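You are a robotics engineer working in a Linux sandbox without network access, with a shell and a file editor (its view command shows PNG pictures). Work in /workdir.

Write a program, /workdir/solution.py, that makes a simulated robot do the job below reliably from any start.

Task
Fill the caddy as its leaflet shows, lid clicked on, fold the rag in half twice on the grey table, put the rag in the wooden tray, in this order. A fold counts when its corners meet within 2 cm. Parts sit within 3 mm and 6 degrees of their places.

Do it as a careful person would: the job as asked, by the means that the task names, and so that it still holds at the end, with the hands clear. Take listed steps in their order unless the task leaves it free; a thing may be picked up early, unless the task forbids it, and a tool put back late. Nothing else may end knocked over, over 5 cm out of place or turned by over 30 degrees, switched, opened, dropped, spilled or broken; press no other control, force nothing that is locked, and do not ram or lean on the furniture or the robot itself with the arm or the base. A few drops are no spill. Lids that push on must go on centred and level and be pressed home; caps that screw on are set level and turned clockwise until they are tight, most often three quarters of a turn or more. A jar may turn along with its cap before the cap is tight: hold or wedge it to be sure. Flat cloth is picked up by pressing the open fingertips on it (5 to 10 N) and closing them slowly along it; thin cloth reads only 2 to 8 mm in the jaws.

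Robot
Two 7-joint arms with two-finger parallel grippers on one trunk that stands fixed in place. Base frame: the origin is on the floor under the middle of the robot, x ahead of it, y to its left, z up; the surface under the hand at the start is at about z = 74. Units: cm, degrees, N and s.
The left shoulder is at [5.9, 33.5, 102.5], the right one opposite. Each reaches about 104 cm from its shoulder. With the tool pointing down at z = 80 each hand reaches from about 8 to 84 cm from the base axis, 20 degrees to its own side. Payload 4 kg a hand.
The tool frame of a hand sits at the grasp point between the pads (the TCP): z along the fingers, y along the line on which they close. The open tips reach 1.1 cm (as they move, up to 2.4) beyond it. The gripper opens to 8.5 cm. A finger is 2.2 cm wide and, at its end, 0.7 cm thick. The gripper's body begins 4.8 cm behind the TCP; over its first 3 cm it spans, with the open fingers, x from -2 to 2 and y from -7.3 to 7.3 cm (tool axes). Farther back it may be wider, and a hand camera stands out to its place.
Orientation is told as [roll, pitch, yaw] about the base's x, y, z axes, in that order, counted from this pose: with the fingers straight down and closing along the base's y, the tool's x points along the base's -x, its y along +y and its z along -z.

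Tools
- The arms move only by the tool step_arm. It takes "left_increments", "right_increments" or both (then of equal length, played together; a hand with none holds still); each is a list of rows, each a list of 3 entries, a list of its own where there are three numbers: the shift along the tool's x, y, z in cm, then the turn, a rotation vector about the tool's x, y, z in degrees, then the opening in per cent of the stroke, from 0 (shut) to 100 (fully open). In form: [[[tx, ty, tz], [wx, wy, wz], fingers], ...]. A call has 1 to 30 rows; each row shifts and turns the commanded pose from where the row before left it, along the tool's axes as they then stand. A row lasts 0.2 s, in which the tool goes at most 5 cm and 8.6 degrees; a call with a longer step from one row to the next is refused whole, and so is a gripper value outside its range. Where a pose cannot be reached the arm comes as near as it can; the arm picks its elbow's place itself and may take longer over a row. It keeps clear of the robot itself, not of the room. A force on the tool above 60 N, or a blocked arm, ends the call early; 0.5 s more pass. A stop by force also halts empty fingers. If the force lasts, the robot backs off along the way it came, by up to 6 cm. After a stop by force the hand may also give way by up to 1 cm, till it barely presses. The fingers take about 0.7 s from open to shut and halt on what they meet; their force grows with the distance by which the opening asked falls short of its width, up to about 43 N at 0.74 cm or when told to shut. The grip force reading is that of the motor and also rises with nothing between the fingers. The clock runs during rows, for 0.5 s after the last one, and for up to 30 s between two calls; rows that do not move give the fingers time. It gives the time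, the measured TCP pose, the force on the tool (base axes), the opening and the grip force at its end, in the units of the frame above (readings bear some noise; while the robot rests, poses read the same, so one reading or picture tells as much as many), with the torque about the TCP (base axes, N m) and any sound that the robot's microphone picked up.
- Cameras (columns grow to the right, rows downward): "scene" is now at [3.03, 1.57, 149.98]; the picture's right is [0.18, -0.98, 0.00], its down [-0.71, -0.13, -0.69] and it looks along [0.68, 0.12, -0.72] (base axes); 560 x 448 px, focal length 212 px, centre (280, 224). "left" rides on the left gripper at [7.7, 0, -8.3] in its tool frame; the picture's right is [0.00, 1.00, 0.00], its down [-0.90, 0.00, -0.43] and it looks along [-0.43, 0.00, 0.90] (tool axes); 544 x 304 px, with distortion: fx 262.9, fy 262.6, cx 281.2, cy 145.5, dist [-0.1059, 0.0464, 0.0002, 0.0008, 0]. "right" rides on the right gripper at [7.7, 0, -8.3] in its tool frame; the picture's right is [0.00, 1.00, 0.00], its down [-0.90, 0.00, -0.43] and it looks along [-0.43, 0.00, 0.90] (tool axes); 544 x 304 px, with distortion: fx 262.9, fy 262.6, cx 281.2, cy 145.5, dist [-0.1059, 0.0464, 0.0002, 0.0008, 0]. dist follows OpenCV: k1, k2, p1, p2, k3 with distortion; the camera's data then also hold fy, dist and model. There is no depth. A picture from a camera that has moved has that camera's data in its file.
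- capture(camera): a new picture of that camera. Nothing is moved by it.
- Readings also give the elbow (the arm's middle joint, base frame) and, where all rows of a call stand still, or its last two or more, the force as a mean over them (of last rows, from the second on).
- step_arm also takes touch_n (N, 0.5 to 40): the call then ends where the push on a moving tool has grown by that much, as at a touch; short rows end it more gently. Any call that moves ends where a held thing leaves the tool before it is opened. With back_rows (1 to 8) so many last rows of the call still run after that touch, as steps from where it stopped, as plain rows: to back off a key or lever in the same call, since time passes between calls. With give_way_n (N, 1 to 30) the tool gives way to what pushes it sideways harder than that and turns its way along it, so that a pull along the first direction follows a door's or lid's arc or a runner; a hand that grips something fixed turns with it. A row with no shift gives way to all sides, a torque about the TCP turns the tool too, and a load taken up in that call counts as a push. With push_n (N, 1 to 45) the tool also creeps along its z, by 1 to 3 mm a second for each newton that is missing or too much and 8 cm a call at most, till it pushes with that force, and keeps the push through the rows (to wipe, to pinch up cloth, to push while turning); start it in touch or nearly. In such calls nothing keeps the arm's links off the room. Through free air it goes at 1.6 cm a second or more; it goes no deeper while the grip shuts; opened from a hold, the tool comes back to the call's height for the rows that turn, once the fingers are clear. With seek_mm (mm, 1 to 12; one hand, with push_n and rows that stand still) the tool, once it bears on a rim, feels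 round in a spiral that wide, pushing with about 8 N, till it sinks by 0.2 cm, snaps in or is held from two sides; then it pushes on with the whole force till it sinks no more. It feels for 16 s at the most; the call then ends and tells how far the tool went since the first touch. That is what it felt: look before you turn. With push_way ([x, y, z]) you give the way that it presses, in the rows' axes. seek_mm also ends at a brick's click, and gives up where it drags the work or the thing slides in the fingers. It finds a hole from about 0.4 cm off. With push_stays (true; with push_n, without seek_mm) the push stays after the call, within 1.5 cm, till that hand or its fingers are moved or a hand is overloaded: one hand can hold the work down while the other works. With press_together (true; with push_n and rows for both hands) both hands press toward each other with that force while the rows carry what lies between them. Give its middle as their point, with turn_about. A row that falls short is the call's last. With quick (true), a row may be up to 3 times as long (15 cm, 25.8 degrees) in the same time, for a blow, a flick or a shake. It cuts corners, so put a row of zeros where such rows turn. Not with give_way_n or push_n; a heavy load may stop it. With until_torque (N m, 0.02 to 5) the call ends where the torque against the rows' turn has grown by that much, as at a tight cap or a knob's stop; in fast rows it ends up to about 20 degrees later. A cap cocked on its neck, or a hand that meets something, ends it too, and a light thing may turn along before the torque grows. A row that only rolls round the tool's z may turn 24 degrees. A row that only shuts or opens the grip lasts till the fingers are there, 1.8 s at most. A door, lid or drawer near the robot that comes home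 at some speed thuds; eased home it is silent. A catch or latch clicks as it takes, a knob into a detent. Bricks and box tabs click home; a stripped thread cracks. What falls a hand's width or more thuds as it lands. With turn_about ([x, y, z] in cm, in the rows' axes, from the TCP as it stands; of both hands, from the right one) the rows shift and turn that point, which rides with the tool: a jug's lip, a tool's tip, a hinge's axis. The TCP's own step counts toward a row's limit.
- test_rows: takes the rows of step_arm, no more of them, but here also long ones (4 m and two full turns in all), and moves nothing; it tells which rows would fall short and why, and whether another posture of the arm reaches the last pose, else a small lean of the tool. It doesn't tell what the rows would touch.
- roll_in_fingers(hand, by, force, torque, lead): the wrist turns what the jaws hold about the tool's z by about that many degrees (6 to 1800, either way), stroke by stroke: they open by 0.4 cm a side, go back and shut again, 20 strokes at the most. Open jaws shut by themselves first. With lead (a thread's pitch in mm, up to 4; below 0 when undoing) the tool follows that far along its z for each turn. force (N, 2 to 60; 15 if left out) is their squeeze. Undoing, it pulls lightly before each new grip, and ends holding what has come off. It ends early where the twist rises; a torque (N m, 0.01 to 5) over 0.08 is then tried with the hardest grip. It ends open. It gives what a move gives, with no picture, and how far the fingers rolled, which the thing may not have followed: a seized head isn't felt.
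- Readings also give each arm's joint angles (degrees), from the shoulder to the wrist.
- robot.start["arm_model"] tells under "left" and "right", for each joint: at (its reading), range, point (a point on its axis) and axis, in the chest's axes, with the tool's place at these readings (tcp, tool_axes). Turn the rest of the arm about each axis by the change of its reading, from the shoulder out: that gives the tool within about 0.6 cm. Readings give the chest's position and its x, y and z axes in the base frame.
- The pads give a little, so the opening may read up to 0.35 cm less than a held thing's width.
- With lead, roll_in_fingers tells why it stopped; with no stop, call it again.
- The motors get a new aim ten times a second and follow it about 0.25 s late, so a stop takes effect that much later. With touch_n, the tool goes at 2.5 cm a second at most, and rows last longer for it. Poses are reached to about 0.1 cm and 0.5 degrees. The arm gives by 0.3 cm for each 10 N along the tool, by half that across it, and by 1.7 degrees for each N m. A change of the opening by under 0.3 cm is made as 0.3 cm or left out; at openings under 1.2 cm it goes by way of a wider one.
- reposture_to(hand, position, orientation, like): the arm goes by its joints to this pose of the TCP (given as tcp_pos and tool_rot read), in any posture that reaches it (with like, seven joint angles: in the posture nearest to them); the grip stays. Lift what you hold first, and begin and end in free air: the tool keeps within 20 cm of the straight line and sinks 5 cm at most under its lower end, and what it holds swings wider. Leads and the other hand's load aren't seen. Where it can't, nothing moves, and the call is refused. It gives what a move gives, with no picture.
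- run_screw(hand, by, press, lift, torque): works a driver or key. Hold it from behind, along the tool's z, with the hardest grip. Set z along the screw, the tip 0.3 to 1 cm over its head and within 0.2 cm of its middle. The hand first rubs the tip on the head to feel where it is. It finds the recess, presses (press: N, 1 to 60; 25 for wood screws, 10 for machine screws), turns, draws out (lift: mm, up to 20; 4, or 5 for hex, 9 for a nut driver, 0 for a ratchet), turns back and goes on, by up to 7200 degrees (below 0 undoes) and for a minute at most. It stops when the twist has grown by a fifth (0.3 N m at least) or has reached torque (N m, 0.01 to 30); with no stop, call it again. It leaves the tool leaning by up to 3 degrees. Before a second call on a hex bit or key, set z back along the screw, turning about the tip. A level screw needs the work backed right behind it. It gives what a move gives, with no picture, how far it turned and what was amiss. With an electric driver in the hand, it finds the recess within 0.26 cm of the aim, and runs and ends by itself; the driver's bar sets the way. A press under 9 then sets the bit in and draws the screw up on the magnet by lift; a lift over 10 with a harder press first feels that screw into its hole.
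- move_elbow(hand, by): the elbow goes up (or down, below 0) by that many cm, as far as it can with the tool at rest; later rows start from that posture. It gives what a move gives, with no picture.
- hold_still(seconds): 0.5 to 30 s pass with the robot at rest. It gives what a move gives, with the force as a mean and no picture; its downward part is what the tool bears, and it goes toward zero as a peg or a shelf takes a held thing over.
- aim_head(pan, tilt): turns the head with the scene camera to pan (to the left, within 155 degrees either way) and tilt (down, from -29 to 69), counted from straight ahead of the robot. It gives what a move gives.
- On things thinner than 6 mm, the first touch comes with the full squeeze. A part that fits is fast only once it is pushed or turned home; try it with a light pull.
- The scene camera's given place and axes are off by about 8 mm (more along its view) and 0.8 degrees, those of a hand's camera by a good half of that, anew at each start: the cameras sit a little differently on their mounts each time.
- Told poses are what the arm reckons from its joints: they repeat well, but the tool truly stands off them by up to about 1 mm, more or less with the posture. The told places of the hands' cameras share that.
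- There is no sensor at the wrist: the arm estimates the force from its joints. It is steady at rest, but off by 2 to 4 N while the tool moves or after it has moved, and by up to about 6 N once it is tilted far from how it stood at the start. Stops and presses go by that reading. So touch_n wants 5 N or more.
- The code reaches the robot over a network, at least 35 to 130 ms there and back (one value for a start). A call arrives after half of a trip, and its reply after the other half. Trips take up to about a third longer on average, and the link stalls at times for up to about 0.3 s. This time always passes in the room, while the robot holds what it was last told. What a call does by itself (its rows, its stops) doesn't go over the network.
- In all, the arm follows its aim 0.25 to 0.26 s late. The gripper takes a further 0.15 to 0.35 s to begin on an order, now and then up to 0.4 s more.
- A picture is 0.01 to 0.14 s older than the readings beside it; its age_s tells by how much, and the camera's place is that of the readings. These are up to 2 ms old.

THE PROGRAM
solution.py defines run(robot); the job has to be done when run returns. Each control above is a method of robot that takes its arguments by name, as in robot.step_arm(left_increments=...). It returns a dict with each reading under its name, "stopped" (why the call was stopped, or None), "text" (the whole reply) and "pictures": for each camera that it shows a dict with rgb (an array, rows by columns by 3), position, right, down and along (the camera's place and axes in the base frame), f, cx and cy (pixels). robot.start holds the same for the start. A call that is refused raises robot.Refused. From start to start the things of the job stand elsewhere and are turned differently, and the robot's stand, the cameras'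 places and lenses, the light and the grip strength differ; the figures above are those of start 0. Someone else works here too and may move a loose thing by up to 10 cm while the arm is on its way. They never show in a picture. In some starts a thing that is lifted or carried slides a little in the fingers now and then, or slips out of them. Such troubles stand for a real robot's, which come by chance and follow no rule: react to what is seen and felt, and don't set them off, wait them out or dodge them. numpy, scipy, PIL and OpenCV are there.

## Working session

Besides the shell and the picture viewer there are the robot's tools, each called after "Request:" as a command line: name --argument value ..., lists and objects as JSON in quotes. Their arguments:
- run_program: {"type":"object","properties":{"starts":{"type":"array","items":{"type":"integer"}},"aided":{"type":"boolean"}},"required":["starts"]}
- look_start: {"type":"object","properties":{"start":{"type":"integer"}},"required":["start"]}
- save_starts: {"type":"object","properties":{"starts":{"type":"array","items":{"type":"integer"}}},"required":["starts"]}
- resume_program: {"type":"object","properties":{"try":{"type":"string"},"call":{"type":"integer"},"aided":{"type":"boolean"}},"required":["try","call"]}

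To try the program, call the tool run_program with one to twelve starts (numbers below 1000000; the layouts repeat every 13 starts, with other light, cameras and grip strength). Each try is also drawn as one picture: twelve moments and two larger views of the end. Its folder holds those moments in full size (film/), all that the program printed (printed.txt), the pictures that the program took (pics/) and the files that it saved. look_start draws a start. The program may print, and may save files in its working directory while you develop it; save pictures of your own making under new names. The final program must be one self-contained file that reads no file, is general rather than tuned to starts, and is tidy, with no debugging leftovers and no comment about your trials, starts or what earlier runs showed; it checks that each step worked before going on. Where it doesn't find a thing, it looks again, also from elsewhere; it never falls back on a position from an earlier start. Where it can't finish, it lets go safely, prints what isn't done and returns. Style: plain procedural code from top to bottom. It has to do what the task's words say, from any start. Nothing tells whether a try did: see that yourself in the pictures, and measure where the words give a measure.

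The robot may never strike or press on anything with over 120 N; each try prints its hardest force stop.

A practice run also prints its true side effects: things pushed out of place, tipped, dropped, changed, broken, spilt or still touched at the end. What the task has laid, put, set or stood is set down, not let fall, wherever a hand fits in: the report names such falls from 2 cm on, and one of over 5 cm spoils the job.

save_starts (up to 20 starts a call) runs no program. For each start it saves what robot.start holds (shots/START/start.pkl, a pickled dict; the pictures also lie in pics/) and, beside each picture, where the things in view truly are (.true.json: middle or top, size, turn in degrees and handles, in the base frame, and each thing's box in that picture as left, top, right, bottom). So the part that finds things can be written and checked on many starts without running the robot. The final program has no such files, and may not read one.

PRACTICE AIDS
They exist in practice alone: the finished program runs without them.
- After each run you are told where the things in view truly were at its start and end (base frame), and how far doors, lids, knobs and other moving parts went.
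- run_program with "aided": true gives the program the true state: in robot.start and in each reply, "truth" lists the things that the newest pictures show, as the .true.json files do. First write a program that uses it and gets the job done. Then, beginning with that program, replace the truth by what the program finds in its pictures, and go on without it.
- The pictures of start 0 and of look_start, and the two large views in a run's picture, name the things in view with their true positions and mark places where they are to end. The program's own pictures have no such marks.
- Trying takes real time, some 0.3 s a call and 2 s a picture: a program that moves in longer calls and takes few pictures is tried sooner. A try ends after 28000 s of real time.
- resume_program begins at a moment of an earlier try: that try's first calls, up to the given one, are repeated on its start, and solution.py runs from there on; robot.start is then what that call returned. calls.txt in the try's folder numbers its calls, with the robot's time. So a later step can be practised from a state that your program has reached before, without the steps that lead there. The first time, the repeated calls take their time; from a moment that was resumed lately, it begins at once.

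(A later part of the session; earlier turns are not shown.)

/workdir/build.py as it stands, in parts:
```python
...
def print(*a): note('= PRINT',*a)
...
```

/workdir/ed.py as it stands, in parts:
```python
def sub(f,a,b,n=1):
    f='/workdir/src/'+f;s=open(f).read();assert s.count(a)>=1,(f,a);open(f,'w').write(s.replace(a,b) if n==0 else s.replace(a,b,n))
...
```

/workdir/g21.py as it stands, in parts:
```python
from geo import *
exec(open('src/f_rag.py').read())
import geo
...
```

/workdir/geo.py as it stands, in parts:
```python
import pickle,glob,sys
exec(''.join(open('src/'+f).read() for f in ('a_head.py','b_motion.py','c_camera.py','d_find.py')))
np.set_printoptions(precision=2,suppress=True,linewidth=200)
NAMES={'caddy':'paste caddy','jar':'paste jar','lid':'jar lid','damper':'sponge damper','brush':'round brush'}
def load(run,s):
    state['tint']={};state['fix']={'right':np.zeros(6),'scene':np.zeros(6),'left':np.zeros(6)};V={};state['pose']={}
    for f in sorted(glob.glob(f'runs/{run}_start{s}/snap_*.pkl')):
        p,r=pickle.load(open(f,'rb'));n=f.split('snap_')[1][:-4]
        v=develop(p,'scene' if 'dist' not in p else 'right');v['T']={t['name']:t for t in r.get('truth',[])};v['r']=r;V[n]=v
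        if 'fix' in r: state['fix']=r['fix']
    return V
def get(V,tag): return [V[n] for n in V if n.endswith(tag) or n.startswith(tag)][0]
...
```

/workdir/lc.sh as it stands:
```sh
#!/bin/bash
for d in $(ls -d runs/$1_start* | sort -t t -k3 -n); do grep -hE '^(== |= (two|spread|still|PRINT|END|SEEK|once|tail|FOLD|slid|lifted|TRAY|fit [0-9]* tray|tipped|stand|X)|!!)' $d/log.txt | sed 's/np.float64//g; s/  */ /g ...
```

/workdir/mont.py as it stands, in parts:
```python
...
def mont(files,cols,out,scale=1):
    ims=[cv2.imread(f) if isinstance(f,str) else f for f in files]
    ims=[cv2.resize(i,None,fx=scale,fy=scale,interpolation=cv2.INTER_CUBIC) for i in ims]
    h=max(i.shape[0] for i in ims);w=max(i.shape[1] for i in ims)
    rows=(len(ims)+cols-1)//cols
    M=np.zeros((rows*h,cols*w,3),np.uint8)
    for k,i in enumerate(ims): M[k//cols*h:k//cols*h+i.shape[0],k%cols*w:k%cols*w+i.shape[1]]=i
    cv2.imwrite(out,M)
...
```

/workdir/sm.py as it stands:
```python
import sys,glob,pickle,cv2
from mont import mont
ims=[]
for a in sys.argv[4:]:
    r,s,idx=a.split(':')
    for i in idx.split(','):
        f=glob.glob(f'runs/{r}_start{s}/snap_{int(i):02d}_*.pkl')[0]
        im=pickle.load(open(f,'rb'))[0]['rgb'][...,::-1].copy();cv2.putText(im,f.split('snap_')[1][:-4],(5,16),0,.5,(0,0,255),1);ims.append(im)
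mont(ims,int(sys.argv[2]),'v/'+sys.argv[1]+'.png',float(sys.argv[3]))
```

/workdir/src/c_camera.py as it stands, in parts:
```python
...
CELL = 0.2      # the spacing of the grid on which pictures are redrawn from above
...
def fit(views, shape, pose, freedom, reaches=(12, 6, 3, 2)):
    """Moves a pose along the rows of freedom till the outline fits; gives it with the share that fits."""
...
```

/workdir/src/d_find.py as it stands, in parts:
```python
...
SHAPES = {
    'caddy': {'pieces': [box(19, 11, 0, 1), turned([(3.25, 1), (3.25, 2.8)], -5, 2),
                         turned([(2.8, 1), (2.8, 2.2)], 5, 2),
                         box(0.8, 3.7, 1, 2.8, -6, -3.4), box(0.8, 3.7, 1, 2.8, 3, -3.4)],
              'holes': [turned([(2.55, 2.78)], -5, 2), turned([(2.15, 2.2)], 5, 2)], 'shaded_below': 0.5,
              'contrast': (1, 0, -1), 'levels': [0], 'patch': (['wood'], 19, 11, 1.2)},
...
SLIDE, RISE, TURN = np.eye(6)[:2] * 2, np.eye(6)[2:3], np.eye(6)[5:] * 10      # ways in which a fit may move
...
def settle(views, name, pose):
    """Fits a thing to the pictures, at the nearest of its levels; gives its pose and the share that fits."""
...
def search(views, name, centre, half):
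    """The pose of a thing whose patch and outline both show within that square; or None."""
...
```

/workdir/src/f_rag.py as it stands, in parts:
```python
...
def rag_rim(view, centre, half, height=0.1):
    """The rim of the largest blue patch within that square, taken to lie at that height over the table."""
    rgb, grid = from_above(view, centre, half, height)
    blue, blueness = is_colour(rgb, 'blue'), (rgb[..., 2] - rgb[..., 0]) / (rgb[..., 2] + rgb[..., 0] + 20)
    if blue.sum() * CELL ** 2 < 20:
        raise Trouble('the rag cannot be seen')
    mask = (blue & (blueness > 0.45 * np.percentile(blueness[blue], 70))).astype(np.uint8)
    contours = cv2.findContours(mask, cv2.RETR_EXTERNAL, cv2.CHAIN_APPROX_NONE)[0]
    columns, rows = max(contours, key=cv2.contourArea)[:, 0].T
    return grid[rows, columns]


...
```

```bash
cd /workdir && cat mont.py && cat > g24.py <<'E'
import cv2,json,numpy as np
from mont import mont
ims=[]
for s in range(13):
    im=cv2.imread(f'shots/{s}/pics/000_scene.png');d=json.load(open(f'shots/{s}/pics/000_scene.true.json'));T={t['name']:t for t in d['things']}
    c=json.load(open(f'shots/{s}/pics/000_scene.json'))
    p=np.array(T['rag']['centre'])+[24,0,13]
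    l=np.array([c['right'],c['down'],c['along']])@(p-c['position']);u=l[:2]/l[2]*c['f']+[c['cx'],c['cy']]
    x,y=u.astype(int);cr=im[max(y-40,0):y+40,x-55:x+55]
    cr=cv2.resize(cr,(440,320),interpolation=cv2.INTER_CUBIC);cv2.putText(cr,str(s),(5,20),0,.7,(0,0,255),2);ims.append(cr)
mont(ims,4,'v/a.png',1)
E
rm -f v/a.png; python3 g24.py; grep -n '' runs/037_start58/log.txt | tail -22 | cut -c1-330
```

```text
import sys,cv2,numpy as np
def mont(files,cols,out,scale=1):
    ims=[cv2.imread(f) if isinstance(f,str) else f for f in files]
    ims=[cv2.resize(i,None,fx=scale,fy=scale,interpolation=cv2.INTER_CUBIC) for i in ims]
    h=max(i.shape[0] for i in ims);w=max(i.shape[1] for i in ims)
    rows=(len(ims)+cols-1)//cols
    M=np.zeros((rows*h,cols*w,3),np.uint8)
    for k,i in enumerate(ims): M[k//cols*h:k//cols*h+i.shape[0],k%cols*w:k%cols*w+i.shape[1]]=i
    cv2.imwrite(out,M)
if __name__=='__main__':
    mont(sys.argv[4:],int(sys.argv[2]),sys.argv[1],float(sys.argv[3]))
12:  t=37.3  | r [35.63 -31.69 89.85] [-0.1 15.8 83.1] F[-0.5 -0.4 1.2] w8.51 J[47 17 37 124 7 47 -112]  
13:  picture 6 calibrate
14:= calib [-0.1  -0.11 -0.65 -0.08 -0.05 -0.32] [0.99 0.99 0.96 0.99 0.95]
15:= fit 6 caddy calib 0.00 err [ 0.04 -0.07  0.  ] 0.5
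16:= fit 6 jar search 0.63 err [ 0.03 -0.12  0.  ] -159.0
17:= fit 6 lid search 0.75 err [-0.04 -0.1   0.  ] 17.0
18:= fit 6 damper search 0.88 err [-0.04  0.    0.  ] -84.0
19:= fit 6 brush search 0.57 err [-0.04  0.   -0.05] -0.6
20:  t=43.8  | r [35.62 -31.7 89.84] [-0.1 15.7 83.3] F[-0.5 -0.5 1.3] w8.51 J[47 17 37 124 7 47 -112]  
21:  t=45.8  | r [44.21 -23.24 118.66] [0.2 0.1 90.1] F[-0.4 -0.2 0.3] w8.51 J[42 13 39 68 -8 102 -96]  
22:  picture 7 find_spread_rag
23:  t=52.1  | r [41.87 4.64 118.89] [3.1 2.6 -89.9] F[0.3 -0.1 1.1] w8.51 J[47 29 2 42 0 105 44]  
24:  picture 8 find_spread_rag
25:= two [ 0.2  -0.2   0.   -0.13  9.4  11.27  0.   -0.07] [np.float64(25.335917738984687), np.float64(25.23603187794689)]
26:  t=58.4  | r [44.83 -22.98 121.5] [0.0 0.1 89.5] F[-0.1 0.8 1.6] w8.51 J[40 15 38 60 -10 108 -96]  
27:  picture 9 find_spread_rag
28:  t=64.7  | r [40.3 4.34 122.04] [5.4 5.3 -88.9] F[1.0 -0.9 0.4] w8.51 J[48 25 1 43 0 105 44]  
29:  picture 10 find_spread_rag
30:= two [ 0.2  -0.2   0.    0.    9.47 11.2   0.    0.  ] [np.float64(25.332456283214395), np.float64(25.25839207627594)]
31:!!  t=71.3  | r [44.56 -22.89 126.92] [-1.0 -0.4 101.3] F[0.3 0.5 0.7] w8.51 J[11 16 -6 45 1 117 -94]  ['right hand out of reach, approached as far as the arm can: row 22 (row 22: joint 6 at its end (1 is at the shoulder); short by 0.6 cm and 3.']
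32:!! GAVE UP a pose is out of reach
33:  picture 11 run
```

View /workdir/v/a.png

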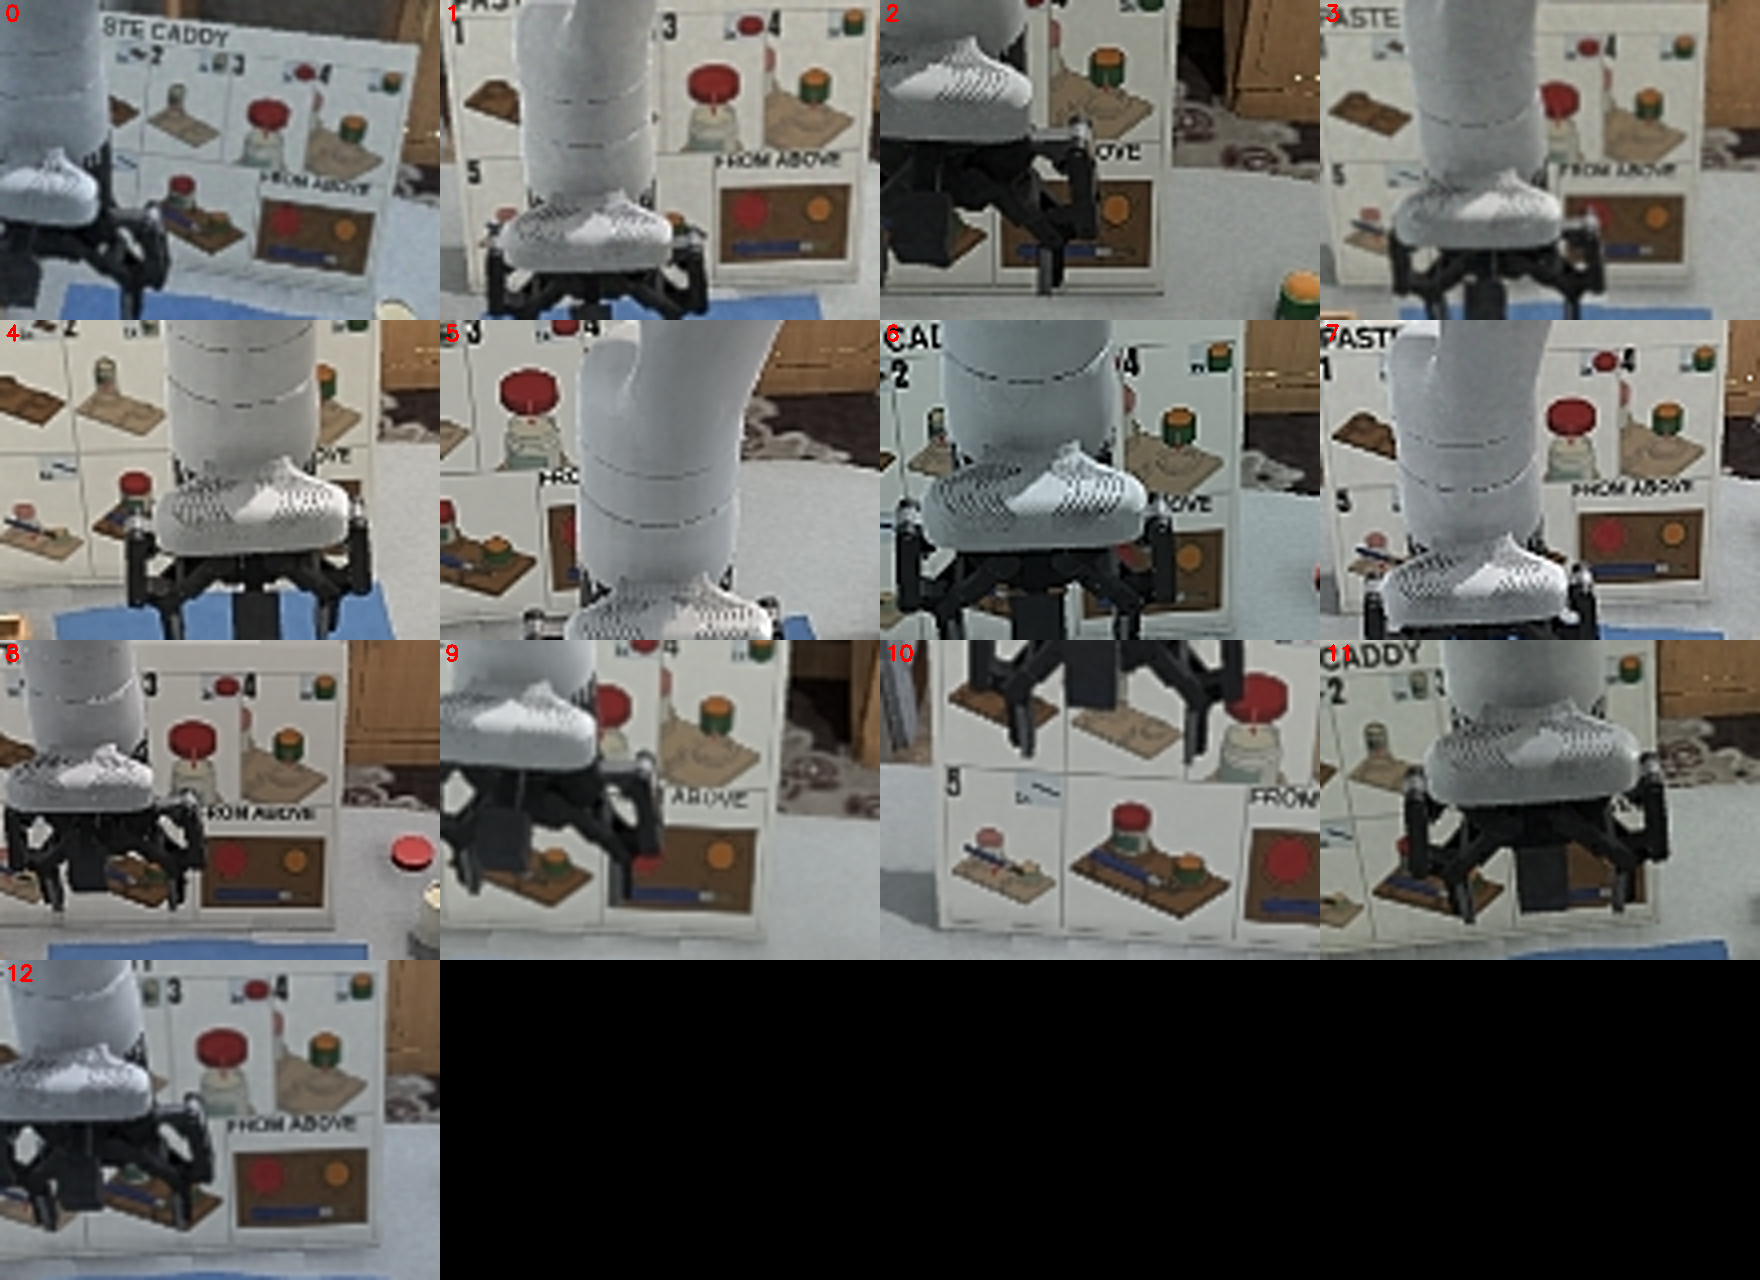

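```bash
cd /workdir && rm -f v/a.png; python3 sm.py a 2 1.3 037:58:7,8,9,10,11
```

```text
(no output)
```

View /workdir/v/a.png

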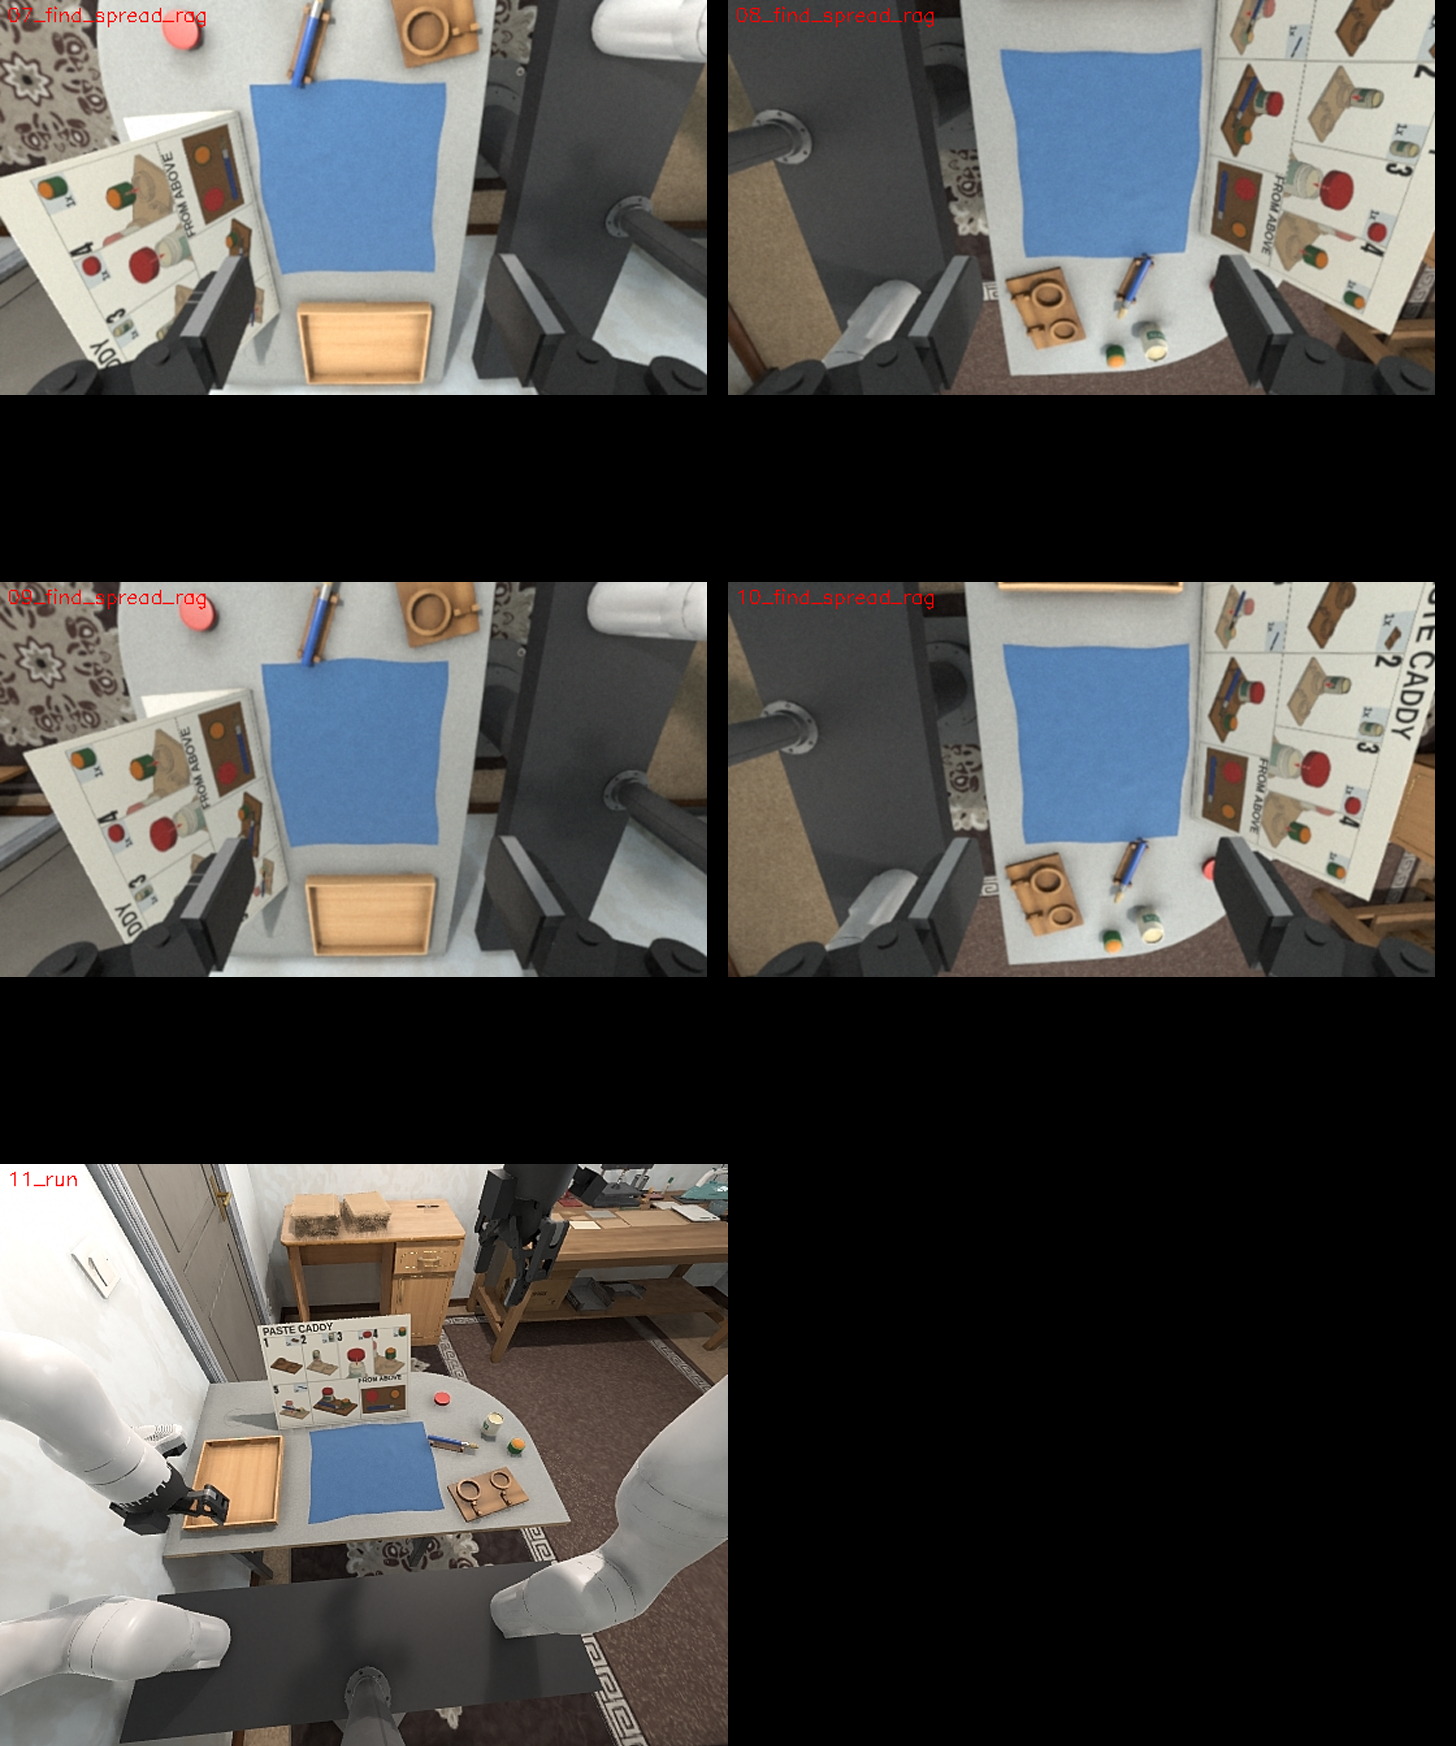

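```bash
cd /workdir && python3 - <<'E'
from ed import *
sub('src/f_rag.py','''    contours = cv2.findContours(mask, cv2.RETR_EXTERNAL, cv2.CHAIN_APPROX_NONE)[0]
''','''    broad = cv2.distanceTransform(mask, cv2.DIST_L2, 5) * CELL > 1.3
    mask &= cv2.distanceTransform((~broad).astype(np.uint8), cv2.DIST_L2, 5) * CELL < 2.8
    contours = cv2.findContours(mask, cv2.RETR_EXTERNAL, cv2.CHAIN_APPROX_NONE)[0]
''') if 0 else None
E
cat ed.py; python3 - <<'E'
import json
for s in range(13):
    d=json.load(open(f'/workdir/shots/{s}/pics/000_scene.true.json'));T={t['name']:t for t in d['things']}
    print(s,T['wooden tray']['top'],T['wooden tray']['yaw'],T['grey table']['top'],T['rag']['own_corners'][:2],T['paste caddy']['centre'][:2],T['paste caddy']['yaw'],T.get('brush rest',{}).get('centre'),T.get('brush rest',{}).get('yaw'))
E
ls runs/037_start52 runs/036_start52| grep -E 'tray|spread|run'
```

```text
def sub(f,a,b,n=1):
    f='/workdir/src/'+f;s=open(f).read();assert s.count(a)>=1,(f,a);open(f,'w').write(s.replace(a,b) if n==0 else s.replace(a,b,n))
def between(f,a,b,new):
    f='/workdir/src/'+f;s=open(f).read();i=s.index(a);j=s.index(b,i+1) if b else len(s);open(f,'w').write(s[:i]+new+s[j:])
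0 [59.3, 46.5, 74.5] -90.0 [70.3, 11.0, 74.0] [[44.0, 29.0, 74.1], [44.1, -7.2, 74.1]] [49.2, -24.7] -88.0 [59.7, -25.4, 74.9] -76.0
runs/036_start52:
snap_01_run.pkl
snap_35_find_spread_rag.pkl
snap_36_find_spread_rag.pkl
snap_37_find_spread_rag.pkl
snap_42_find_tray.pkl
snap_44_lay_in_tray.pkl
snap_45_find_tray.pkl
runs/037_start52:
snap_01_run.pkl
snap_07_find_spread_rag.pkl
snap_08_find_spread_rag.pkl
snap_09_find_spread_rag.pkl
snap_10_find_tray.pkl
snap_15_find_tray.pkl
snap_17_lay_in_tray.pklTraceback (most recent call last):
  File "<stdin>", line 4, in <module>
KeyError: 'top'
```

```bash
cd /workdir && python3 - <<'E'
import json
for s in range(13):
    d=json.load(open(f'/workdir/shots/{s}/pics/000_scene.true.json'));T={t['name']:t for t in d['things']}
    tr=T.get('wooden tray',{});tb=T['grey table']
    print(s,tr.get('top',tr.get('centre')),tr.get('yaw'),tb.get('top',tb.get('centre')),T['rag']['own_corners'][:2],T['paste caddy']['centre'][:2],T['paste caddy']['yaw'],T.get('brush rest',{}).get('centre'),T.get('brush rest',{}).get('yaw'))
E
cat > g25.py <<'E'
exec(open('geo.py').read())
import os
exec(open('src/f_rag.py').read())
NAMES['tray']='wooden tray'
def rwr(view,name,rough):
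    choices=[rough+[0,0,0,0,0,t] for t in (0,90)]
    return max((fit([view],SHAPES[name],p,np.vstack([SLIDE,TURN])) for p in choices),key=lambda f:f[1])[0]
o=right_way_round
for d in sorted(glob.glob('runs/03[67]_start*')):
    run,s=d[5:].split('_start');V=load(run,s)
    sp=[V[n] for n in V if n.endswith('find_spread_rag')]
    if not any(n.endswith('find_tray') for n in V): continue
    sc=sp[-1];ri=sp[-3];t=sc['T']['wooden tray'];tp=np.array(t.get('top',t.get('centre')))[:2]
    out=f'{run} {s} '
    for mode in (0,1):
        right_way_round=(o,rwr)[mode]
        for vs in ([sc],[ri],[ri,sc]):
            p=search(vs,'tray',np.r_[tp+[2,-3],74],18)
            out+='| None ' if p is None else f'| {(p[:2]-tp).round(1)} {(p[5]+90)%180-90:.0f} {settle(vs,"tray",p)[1]:.2f} '
    print(out)
E
sed -i "s/^exec(''.join(open('src\/'+f).read() for f in ('a_head.py','b_motion.py','c_camera.py','d_find.py')))/exec(''.join(l for f in ('a_head.py','b_motion.py','c_camera.py','d_find.py') for l in open('src\/'+f) if not l.rstrip().endswith('#dbg')))/" geo.py; python3 g25.py
```

```text
0 [59.3, 46.5, 74.5] -90.0 [70.3, 11.0, 74.0] [[44.0, 29.0, 74.1], [44.1, -7.2, 74.1]] [49.2, -24.7] -88.0 [59.7, -25.4, 74.9] -76.0
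1 [54.3, 31.5, 75.5] -90.0 [65.3, -4.0, 74.0] [[40.3, 15.1, 74.1], [42.6, -21.0, 74.1]] [46.6, -33.9] 108.0 [59.2, -37.1, 74.9] -86.0
2 [54.3, 41.5, 74.5] -90.0 [65.3, 6.0, 74.0] [[40.5, 24.2, 74.1], [37.7, -12.0, 74.1]] [48.2, -24.2] -96.0 [58.6, -19.6, 74.9] -84.0
3 [54.3, 36.5, 75.5] -90.0 [65.3, 1.0, 74.0] [[40.9, 22.5, 74.1], [40.2, -13.7, 74.1]] [45.9, -30.1] -63.0 [59.6, -29.3, 74.9] -80.0
4 [49.3, 31.5, 74.5] -90.0 [60.3, -4.0, 74.0] [[34.8, 16.9, 74.1], [37.0, -19.3, 74.1]] [37.7, -38.2] 91.0 [49.8, -40.0, 74.9] -89.0
5 [49.3, 31.5, 74.5] -90.0 [60.3, -4.0, 74.0] [[31.1, 8.1, 74.1], [37.9, -27.4, 74.1]] [40.8, -48.3] -2.0 [56.0, -36.0, 74.9] -87.0
6 [44.3, 31.5, 74.5] -90.0 [55.3, -4.0, 74.0] [[30.4, 12.3, 74.1], [31.6, -23.9, 74.1]] [34.9, -36.4] -76.0 [52.1, -29.2, 74.9] -109.0
7 [49.3, 31.5, 75.5] -90.0 [60.3, -4.0, 74.0] [[36.8, 15.0, 74.1], [33.0, -21.0, 74.1]] [42.2, -37.1] -98.0 [59.9, -32.8, 74.9] -71.0
8 [54.3, 36.5, 75.5] -90.0 [65.3, 1.0, 74.0] [[40.9, 21.4, 74.1], [40.8, -14.8, 74.1]] [46.1, -33.7] 92.0 [64.3, -33.9, 74.9] -94.0
9 [54.3, 41.5, 75.5] -90.0 [65.3, 6.0, 74.0] [[39.7, 26.5, 74.1], [40.9, -9.7, 74.1]] [47.0, -28.0] -72.0 [64.3, -29.9, 74.9] -125.0
10 [49.3, 41.5, 74.5] -90.0 [60.3, 6.0, 74.0] [[32.5, 25.1, 74.1], [33.6, -11.1, 74.1]] [40.3, -34.6] -56.0 [53.8, -27.0, 74.9] -90.0
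11 [44.3, 31.5, 74.5] -90.0 [55.3, -4.0, 74.0] [[29.1, 16.0, 74.1], [30.6, -20.2, 74.1]] [36.8, -35.0] 83.0 [51.3, -37.2, 74.9] -89.0
12 [54.3, 36.5, 75.5] -90.0 [65.3, 1.0, 74.0] [[40.7, 23.7, 74.1], [40.0, -12.5, 74.1]] [45.8, -38.8] -86.0 [60.2, -30.2, 74.9] -124.0
036 52 | [-0.3 -0.3] 1 0.62 | [-2.4 -1.5] -90 0.69 | [-0.3  0.5] -0 0.70 | [-0.3 -0.3] 1 0.62 | [-0.3  0.5] -0 0.98 | [-0.3  0.5] -0 0.71 
036 55 | [ 2.1 -2. ] -90 0.90 | [-2.2 -1.5] -90 0.65 | [ 2.1 -1.7] -90 0.76 | [ 0.1 -0. ] 0 0.94 | [-0.1  0.5] 0 0.98 | [-0.   0.3] 0 0.94 
036 58 | [ 0.1 -0.3] 0 0.88 | [ 2.1 -2.1] -90 0.63 | [ 2.1 -2.2] 90 0.70 | [ 0.1 -0.3] 0 0.88 | [ 0.1 -0.1] 0 0.98 | [ 0.1 -0.2] 0 0.93 
036 61 | [ 0.  -0.7] 0 0.55 | [-2.2 -2.3] 90 0.63 | [-0.1 -0.3] -0 0.77 | [ 2.1 -7.1] -89 0.55 | [-0.1 -0.3] -0 0.98 | [-0.1 -0.3] -0 0.77 
037 52 | [-0.5 -0.6] 1 0.60 | [-2.4 -1.9] -90 0.69 | [-0.4  0.1] 0 0.76 | [-0.5 -0.6] 1 0.63 | [-0.4  0.1] 0 0.98 | [-0.4  0. ] 0 0.76 
037 53 | [-0.1 -0.6] -0 0.97 | [-2.2 -2.3] 90 0.62 | [-0.1 -0.5] -0 0.98 | [-0.1 -0.6] -0 0.97 | [-0.1 -0.3] -0 0.98 | [-0.1 -0.5] -0 0.98 
037 55 | [ 0.  -0.1] 0 0.94 | [ 2.1 -1.6] -90 0.63 | [ 2.1 -1.8] -90 0.76 | [ 0.  -0.1] 0 0.94 | [-0.1  0.4] 0 0.98 | [-0.   0.2] 0 0.94 
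037 56 | [-0.1 -0.4] 0 0.91 | [-0.2 -0.4] -0 0.98 | [ 1.9 -2.4] 90 0.77 | [-0.1 -0.4] 0 0.91 | [-0.2 -0.4] -0 0.96 | [-0.2 -0.4] -0 0.94 
037 62 | None | [ 2.3 -2. ] -90 0.63 | [ 0.2 -0.1] 0 0.70 | [ 2.2 -6.7] -90 0.61 | [ 0.2 -0.1] 0 0.98 | [ 0.2 -0.1] 0 0.70 
```

```bash
cd /workdir && ./lc.sh 037 230 | grep -vE 'two|fit|still|X '; ./lc.sh 036 230 | grep -E '==|once|FOLD|slid|TRAY'
```

```text
== start 52
= spread 1.0 err [0. -0.2 0. 0.2 -0.2 0.3 -0.3 -0.2] edge -0.14
= once w 0.25 2.45 seen [-0.5 0.5] true [0.1 0.8] 03 [-0.5 -0.7] 12 [-0.8 -0.3]
= tail w 0.25 0.28 seen [4.3 1.8] true [4.2 1.5] 03 [-0.5 -0.3] 12 [0.7 -0.4]
== start 53
= spread 1.0 err [0. -0.5 -0. 0.1 -0.4 0.2 -0.3 -0.6] edge -0.23
= once w 0.2 2.39 seen [-0.1 -0.4] true [0.4 0.4] 03 [-0.5 -0.8] 12 [-0.7 -0.3]
= tail w 0.2 0.24 seen [4.2 1.2] true [4.3 0.9] 03 [-0.6 -0.4] 12 [0.8 -0.3]
== start 55
= spread 1.0 err [0.3 -0.1 0.2 0.3 -0.2 0.3 -0.1 -0.1] edge 0.02
= once w 0.23 2.41 seen [-0.1 -0.2] true [0.5 -0.1] 03 [-0.8 -0.2] 12 [-0.8 -0.3]
= tail w 0.29 0.33 seen [4.4 1.4] true [4.4 0.8] 03 [-1. -0.2] 12 [0.9 -0.7]
== start 56
= spread 1.0 err [0.1 -0.5 0.2 0.2 -0.4 0.2 -0.3 -0.3] edge -0.16
!! t=81.5 {'push_n': 7} | l [49.75 14.72 76.56] [-0.1 0.0 92.2] F[1.7 1.1 1.2] w0.48 J[22 44 -1 101 1 36 65] | r [51.53 -15.52 76.5] [0.2 -0.1 -87.5] F[-2.3 0.3 0.7] w0.24 J[20 45 -1 98 2 37 70] stopped in row 11 (left hand): the 
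= PRINT While pinching: stopped in row 11 (left hand): the held thing left the tool; the commanded pose is now the measured one
= once w 0.24 2.44 seen [-0.6 0.1] true [0.1 0.7] 03 [-0.5 -0.6] 12 [-0.9 -0.4]
= tail w 0.24 0.24 seen [4.7 2. ] true [4.8 1.7] 03 [-0.5 -0.3] 12 [0.7 -0.6]
== start 58
!! t=71.3 | r [44.56 -22.89 126.92] [-1.0 -0.4 101.3] F[0.3 0.5 0.7] w8.51 J[11 16 -6 45 1 117 -94] ['right hand out of reach, approached as far as the arm can: row 22 (row 22: joint 6 at its end (1 is at the shoulder); short by 0
!! GAVE UP a pose is out of reach
== start 62
= spread 1.0 err [0.3 -0.5 0.2 0.2 -0.1 0.1 0.1 -0.4] edge 0.12
= once w 0.24 2.4 seen [-0.1 0.6] true [-0.3 0.9] 03 [-0.5 -0.5] 12 [-0.7 -0.4]
= tail w 0.24 0.24 seen [4.2 1.2] true [4. 0.9] 03 [-0.5 -0.3] 12 [0.8 -0.5]
== start 52
= once w 0.25 2.45 seen [-0.1 -0. ] true [0.4 0.2] 03 [-0.9 -0.1] 12 [-0.9 -0.5]
= FOLD w 2.35 2.4 seen [-0.3 -0.8] true [1. -1.2] 03 [-1.1 -0. ] 12 [2.9 0.2] top [-0.5 -0.2] MAX 2.9 h 77.1 [-2.34 19.23 15.24 0.92]
= slid w 7.67 2.4 seen [-0.1 -0.3] true [1.4 -0.3] 03 [-1.2 0.2] 12 [2.7 0.2] top [-0.9 0. ] MAX 2.9 h 77.0 [-1.4 19.42 15.37 0.82]
= TRAY w 0.0 2.4 seen [-20.5 -40.9] true [-4.4 -4.2] 03 [-1. -0.3] 12 [15.3 13.5] top [-7.8 -7. ] MAX 21.2 h 78.7
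== start 55
= once w 0.23 2.44 seen [-0.1 0.2] true [0.4 0.3] 03 [-0.6 -0.4] 12 [-0.8 -0.4]
= FOLD w 2.44 2.44 seen [-0.2 -0.5] true [0.9 -0.3] 03 [-0.7 -0.3] 12 [2.7 2.3] top [-0.3 -1.6] MAX 3.6 h 77.8 [-4.09 19.22 15.32 0.91]
= slid w 7.68 2.44 seen [-0.4 -0.4] true [1.2 0.3] 03 [-0.7 -0.4] 12 [2.4 2.2] top [-0.7 -1.4] MAX 3.5 h 77.7 [-3.67 19.65 15.4 0.74]
= TRAY w 0.0 2.44 seen [-20.8 -32.4] true [-4.3 -3.9] 03 [-0.5 -0.5] 12 [16.5 13.9] top [-7.9 -7.3] MAX 21.9 h 78.8
== start 58
= once w 0.28 2.39 seen [-0.3 0.7] true [0. 0.7] 03 [-0.5 -0.3] 12 [-0.8 -0.3]
= FOLD w 2.37 2.44 seen [-0.2 -0.4] true [-0.2 -0.4] 03 [-0.7 -0.3] 12 [0.7 -0.3] top [0. -0.4] MAX 1.4 h 76.6 [-6.61 18.18 15.05 0.94]
= slid w 7.68 2.44 seen [0. -0.1] true [0.6 -0. ] 03 [-1. -0.2] 12 [0.7 -0.3] top [-0.4 -0.3] MAX 1.3 h 76.6 [-6.42 18.62 15.09 0.6 ]
= TRAY w 0.0 2.44 seen [-20.6 -28.2] true [-7.9 -8. ] 03 [-0.7 -0.5] 12 [0.7 -0.4] top [-0.5 -0.5] MAX 1.3 h 78.2
== start 61
= once w 0.25 2.4 seen [-0. -0.4] true [0.2 0.1] 03 [-0.6 -0.6] 12 [-0.7 -0.5]
= FOLD w 2.45 2.35 seen [0.6 -1.1] true [0.4 -0.8] 03 [-0.8 -0.5] 12 [0.8 -0.3] top [0.7 -0.8] MAX 1.7 h 77.3 [-4.86 18.41 15.31 0.93]
= slid w 7.72 2.35 seen [-1.1 0.3] true [0.2 0.5] 03 [-0.8 -0.6] 12 [0.7 -0.3] top [-0.3 -0.6] MAX 1.4 h 77.3 [-4.48 18.41 15.85 0.79]
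```

```bash
cd /workdir && for r in 036 037; do ./lc.sh $r 230 | grep -E '==|tail|FOLD|slid|TRAY| X '; done; cat g23.py; rm -f v/a.png; python3 g23.py 036 52,55,58,61 fold_again,find_folded; ls -t v | head -3
```

```text
== start 52
= tail w 0.25 0.28 seen [3.4 2.9] true [4.6 2.6] 03 [-1. -0.] 12 [2.6 -0.3]
= FOLD w 2.35 2.4 seen [-0.3 -0.8] true [1. -1.2] 03 [-1.1 -0. ] 12 [2.9 0.2] top [-0.5 -0.2] MAX 2.9 h 77.1 [-2.34 19.23 15.24 0.92]
= slid w 7.67 2.4 seen [-0.1 -0.3] true [1.4 -0.3] 03 [-1.2 0.2] 12 [2.7 0.2] top [-0.9 0. ] MAX 2.9 h 77.0 [-1.4 19.42 15.37 0.82]
= TRAY w 0.0 2.4 seen [-20.5 -40.9] true [-4.4 -4.2] 03 [-1. -0.3] 12 [15.3 13.5] top [-7.8 -7. ] MAX 21.2 h 78.7
== start 55
= tail w 0.23 0.23 seen [3.8 1.6] true [4.9 2.4] 03 [-0.7 -0.2] 12 [2.8 2.1]
= FOLD w 2.44 2.44 seen [-0.2 -0.5] true [0.9 -0.3] 03 [-0.7 -0.3] 12 [2.7 2.3] top [-0.3 -1.6] MAX 3.6 h 77.8 [-4.09 19.22 15.32 0.91]
= slid w 7.68 2.44 seen [-0.4 -0.4] true [1.2 0.3] 03 [-0.7 -0.4] 12 [2.4 2.2] top [-0.7 -1.4] MAX 3.5 h 77.7 [-3.67 19.65 15.4 0.74]
= TRAY w 0.0 2.44 seen [-20.8 -32.4] true [-4.3 -3.9] 03 [-0.5 -0.5] 12 [16.5 13.9] top [-7.9 -7.3] MAX 21.9 h 78.8
== start 58
= tail w 0.28 0.28 seen [4.7 2.2] true [4.5 2. ] 03 [-0.5 -0.3] 12 [0.8 -0.4]
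= FOLD w 2.37 2.44 seen [-0.2 -0.4] true [-0.2 -0.4] 03 [-0.7 -0.3] 12 [0.7 -0.3] top [0. -0.4] MAX 1.4 h 76.6 [-6.61 18.18 15.05 0.94]
= slid w 7.68 2.44 seen [0. -0.1] true [0.6 -0. ] 03 [-1. -0.2] 12 [0.7 -0.3] top [-0.4 -0.3] MAX 1.3 h 76.6 [-6.42 18.62 15.09 0.6 ]
= TRAY w 0.0 2.44 seen [-20.6 -28.2] true [-7.9 -8. ] 03 [-0.7 -0.5] 12 [0.7 -0.4] top [-0.5 -0.5] MAX 1.3 h 78.2
== start 61
= tail w 0.25 0.25 seen [4.6 1.2] true [4.6 0.9] 03 [-0.7 -0.3] 12 [0.8 -0.3]
= FOLD w 2.45 2.35 seen [0.6 -1.1] true [0.4 -0.8] 03 [-0.8 -0.5] 12 [0.8 -0.3] top [0.7 -0.8] MAX 1.7 h 77.3 [-4.86 18.41 15.31 0.93]
= slid w 7.72 2.35 seen [-1.1 0.3] true [0.2 0.5] 03 [-0.8 -0.6] 12 [0.7 -0.3] top [-0.3 -0.6] MAX 1.4 h 77.3 [-4.48 18.41 15.85 0.79]
== start 52
= X top [-5.2 2.5 6. ] [-8.3 3.1 5.5]
= X low [-5.3 2.1 -9.1] [-7.1 2.2 -9.7]
= tail w 0.25 0.28 seen [4.3 1.8] true [4.2 1.5] 03 [-0.5 -0.3] 12 [0.7 -0.4]
= FOLD w 2.45 2.35 seen [-0.7 -0.3] true [-0.2 -0.4] 03 [-0.7 -0.8] 12 [0.7 -0.5] top [-0.3 0. ] MAX 1.1 h 76.7 [-6.75 18.47 15.18 0.93]
= slid w 7.67 2.35 seen [0. -0.5] true [0.6 -0.1] 03 [-0.7 -0.8] 12 [0.7 -0.5] top [-0.3 0. ] MAX 1.1 h 76.7 [-5.86 18.73 15.23 0.83]
= TRAY w 8.53 2.4 true [-6.7 -9.8] 03 [-0.2 -1.1] 12 [0.6 -0.5] top [0.3 -0.1] MAX 1.1 h 77.7
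== start 53
= X top [-6.9 3.3 6. ] [-8.6 3.3 5.5]
= X low [-5.7 2.7 -9. ] [-7.8 2.9 -9.5]
= tail w 0.2 0.24 seen [4.2 1.2] true [4.3 0.9] 03 [-0.6 -0.4] 12 [0.8 -0.3]
= FOLD w 2.39 2.37 seen [-0.2 -0.9] true [0.1 -0.5] 03 [-0.5 -0.9] 12 [0.9 -0.3] top [-0.2 -0.2] MAX 1.1 h 77.4 [-3.67 18.5 15.23 0.94]
= slid w 7.69 2.37 seen [-0.7 -0.1] true [0.4 0.5] 03 [-0.5 -0.8] 12 [0.8 -0.3] top [-0.2 -0.2] MAX 1.0 h 77.4 [-4.46 18.9 15.68 0.75]
= TRAY w 8.53 2.44 true [-9.1 -7.6] 03 [-0.5 -1.2] 12 [0.8 -0.3] top [-0.2 -0.6] MAX 1.3 h 77.2
== start 55
= X top [-6.4 1.7 6. ] [-8.4 2.5 5.1]
= X low [-5.4 1.6 -9. ] [-6.9 2.6 -9.9]
= tail w 0.29 0.33 seen [4.4 1.4] true [4.4 0.8] 03 [-1. -0.2] 12 [0.9 -0.7]
= FOLD w 2.37 2.44 seen [-0.2 -0.7] true [0.1 -0.9] 03 [-1.2 0.1] 12 [0.9 -0.7] top [0.1 -0.2] MAX 1.3 h 76.7 [-4.09 18.45 15.36 0.94]
= slid w 7.68 2.44 seen [-0.5 -0.3] true [0.4 -0.2] 03 [-1.1 0.1] 12 [0.9 -0.7] top [0. -0.2] MAX 1.3 h 76.7 [-4.4 18.96 15.37 0.77]
= TRAY w 8.52 2.41 true [-6.5 -9.6] 03 [-0.9 -0.1] 12 [0.7 -0.4] top [0.3 -0.3] MAX 1.2 h 78.0
== start 56
= X top [-5.3 1.6 6.3] [-8.2 2.8 5.5]
= X low [-4.5 1.6 -8.7] [-6.9 2.7 -9.6]
= tail w 0.24 0.24 seen [4.7 2. ] true [4.8 1.7] 03 [-0.5 -0.3] 12 [0.7 -0.6]
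= FOLD w 2.4 2.4 seen [-0.7 -0.3] true [-0.2 -0.4] 03 [-0.8 -0.7] 12 [0.8 -0.5] top [-0.4 -0.1] MAX 1.3 h 76.6 [-8.37 18.25 14.96 0.94]
= slid w 7.68 2.4 seen [-0.2 -0.3] true [0.6 -0.2] 03 [-0.8 -0.7] 12 [0.7 -0.6] top [-0.7 0. ] MAX 1.4 h 76.6 [-7.93 18.78 14.99 0.69]
= TRAY w 8.48 2.4 true [-9. -7.6] 03 [-0.5 -0.9] 12 [0.7 -0.5] top [-0.4 -0.1] MAX 1.1 h 77.5
== start 58
== start 62
= X top [-6.6 1.4 6.2] [-9. 2.5 5.5]
= X low [-6.4 1.1 -8.7] [-8.1 1.8 -9.5]
= tail w 0.24 0.24 seen [4.2 1.2] true [4. 0.9] 03 [-0.5 -0.3] 12 [0.8 -0.5]
= FOLD w 2.37 2.4 seen [-0.3 -0.5] true [-0.2 -0.4] 03 [-0.7 -0.5] 12 [0.8 -0.5] top [-0.2 -0.3] MAX 1.3 h 76.8 [-6.34 18.29 15.13 0.94]
= slid w 7.68 2.4 seen [-0.1 -0.1] true [0.2 0.1] 03 [-0.7 -0.5] 12 [0.8 -0.6] top [-0.4 -0.2] MAX 1.2 h 76.9 [-6.17 18.59 15.21 0.72]
= TRAY w 8.48 2.4 true [-8.5 -8.6] 03 [-0.5 -0.5] 12 [0.3 -0.3] top [-0.3 -0.2] MAX 0.8 h 77.2
from geo import *
import sys
run=sys.argv[1];tags=sys.argv[3].split(',');rows=[]
for s in sys.argv[2].split(','):
    V=load(run,s);row=[]
    for tag in tags:
        for k in [k for k in V if tag in k and V[k]['camera']=='scene'][:2]:
            v=V[k];c=np.array(v['T']['rag']['own_corners']);im=big(v,4)
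            for i,q in enumerate(to_pixels(v,c)): cv2.circle(im,tuple(((q+.5)*4).astype(int).tolist()),2,[(0,0,255),(0,255,0),(0,255,255),(255,0,255)][i],-1)
            row.append(crop(im,v,np.array(v['T']['rag']['centre'])*[1,1,0]+[-3,0,76],380,400))
    rows.append(np.hstack(row))
w=max(r.shape[1] for r in rows);cv2.imwrite('v/a.png',np.vstack([cv2.copyMakeBorder(r,0,0,0,w-r.shape[1],0) for r in rows]))
a.png
b.png
m.png
```

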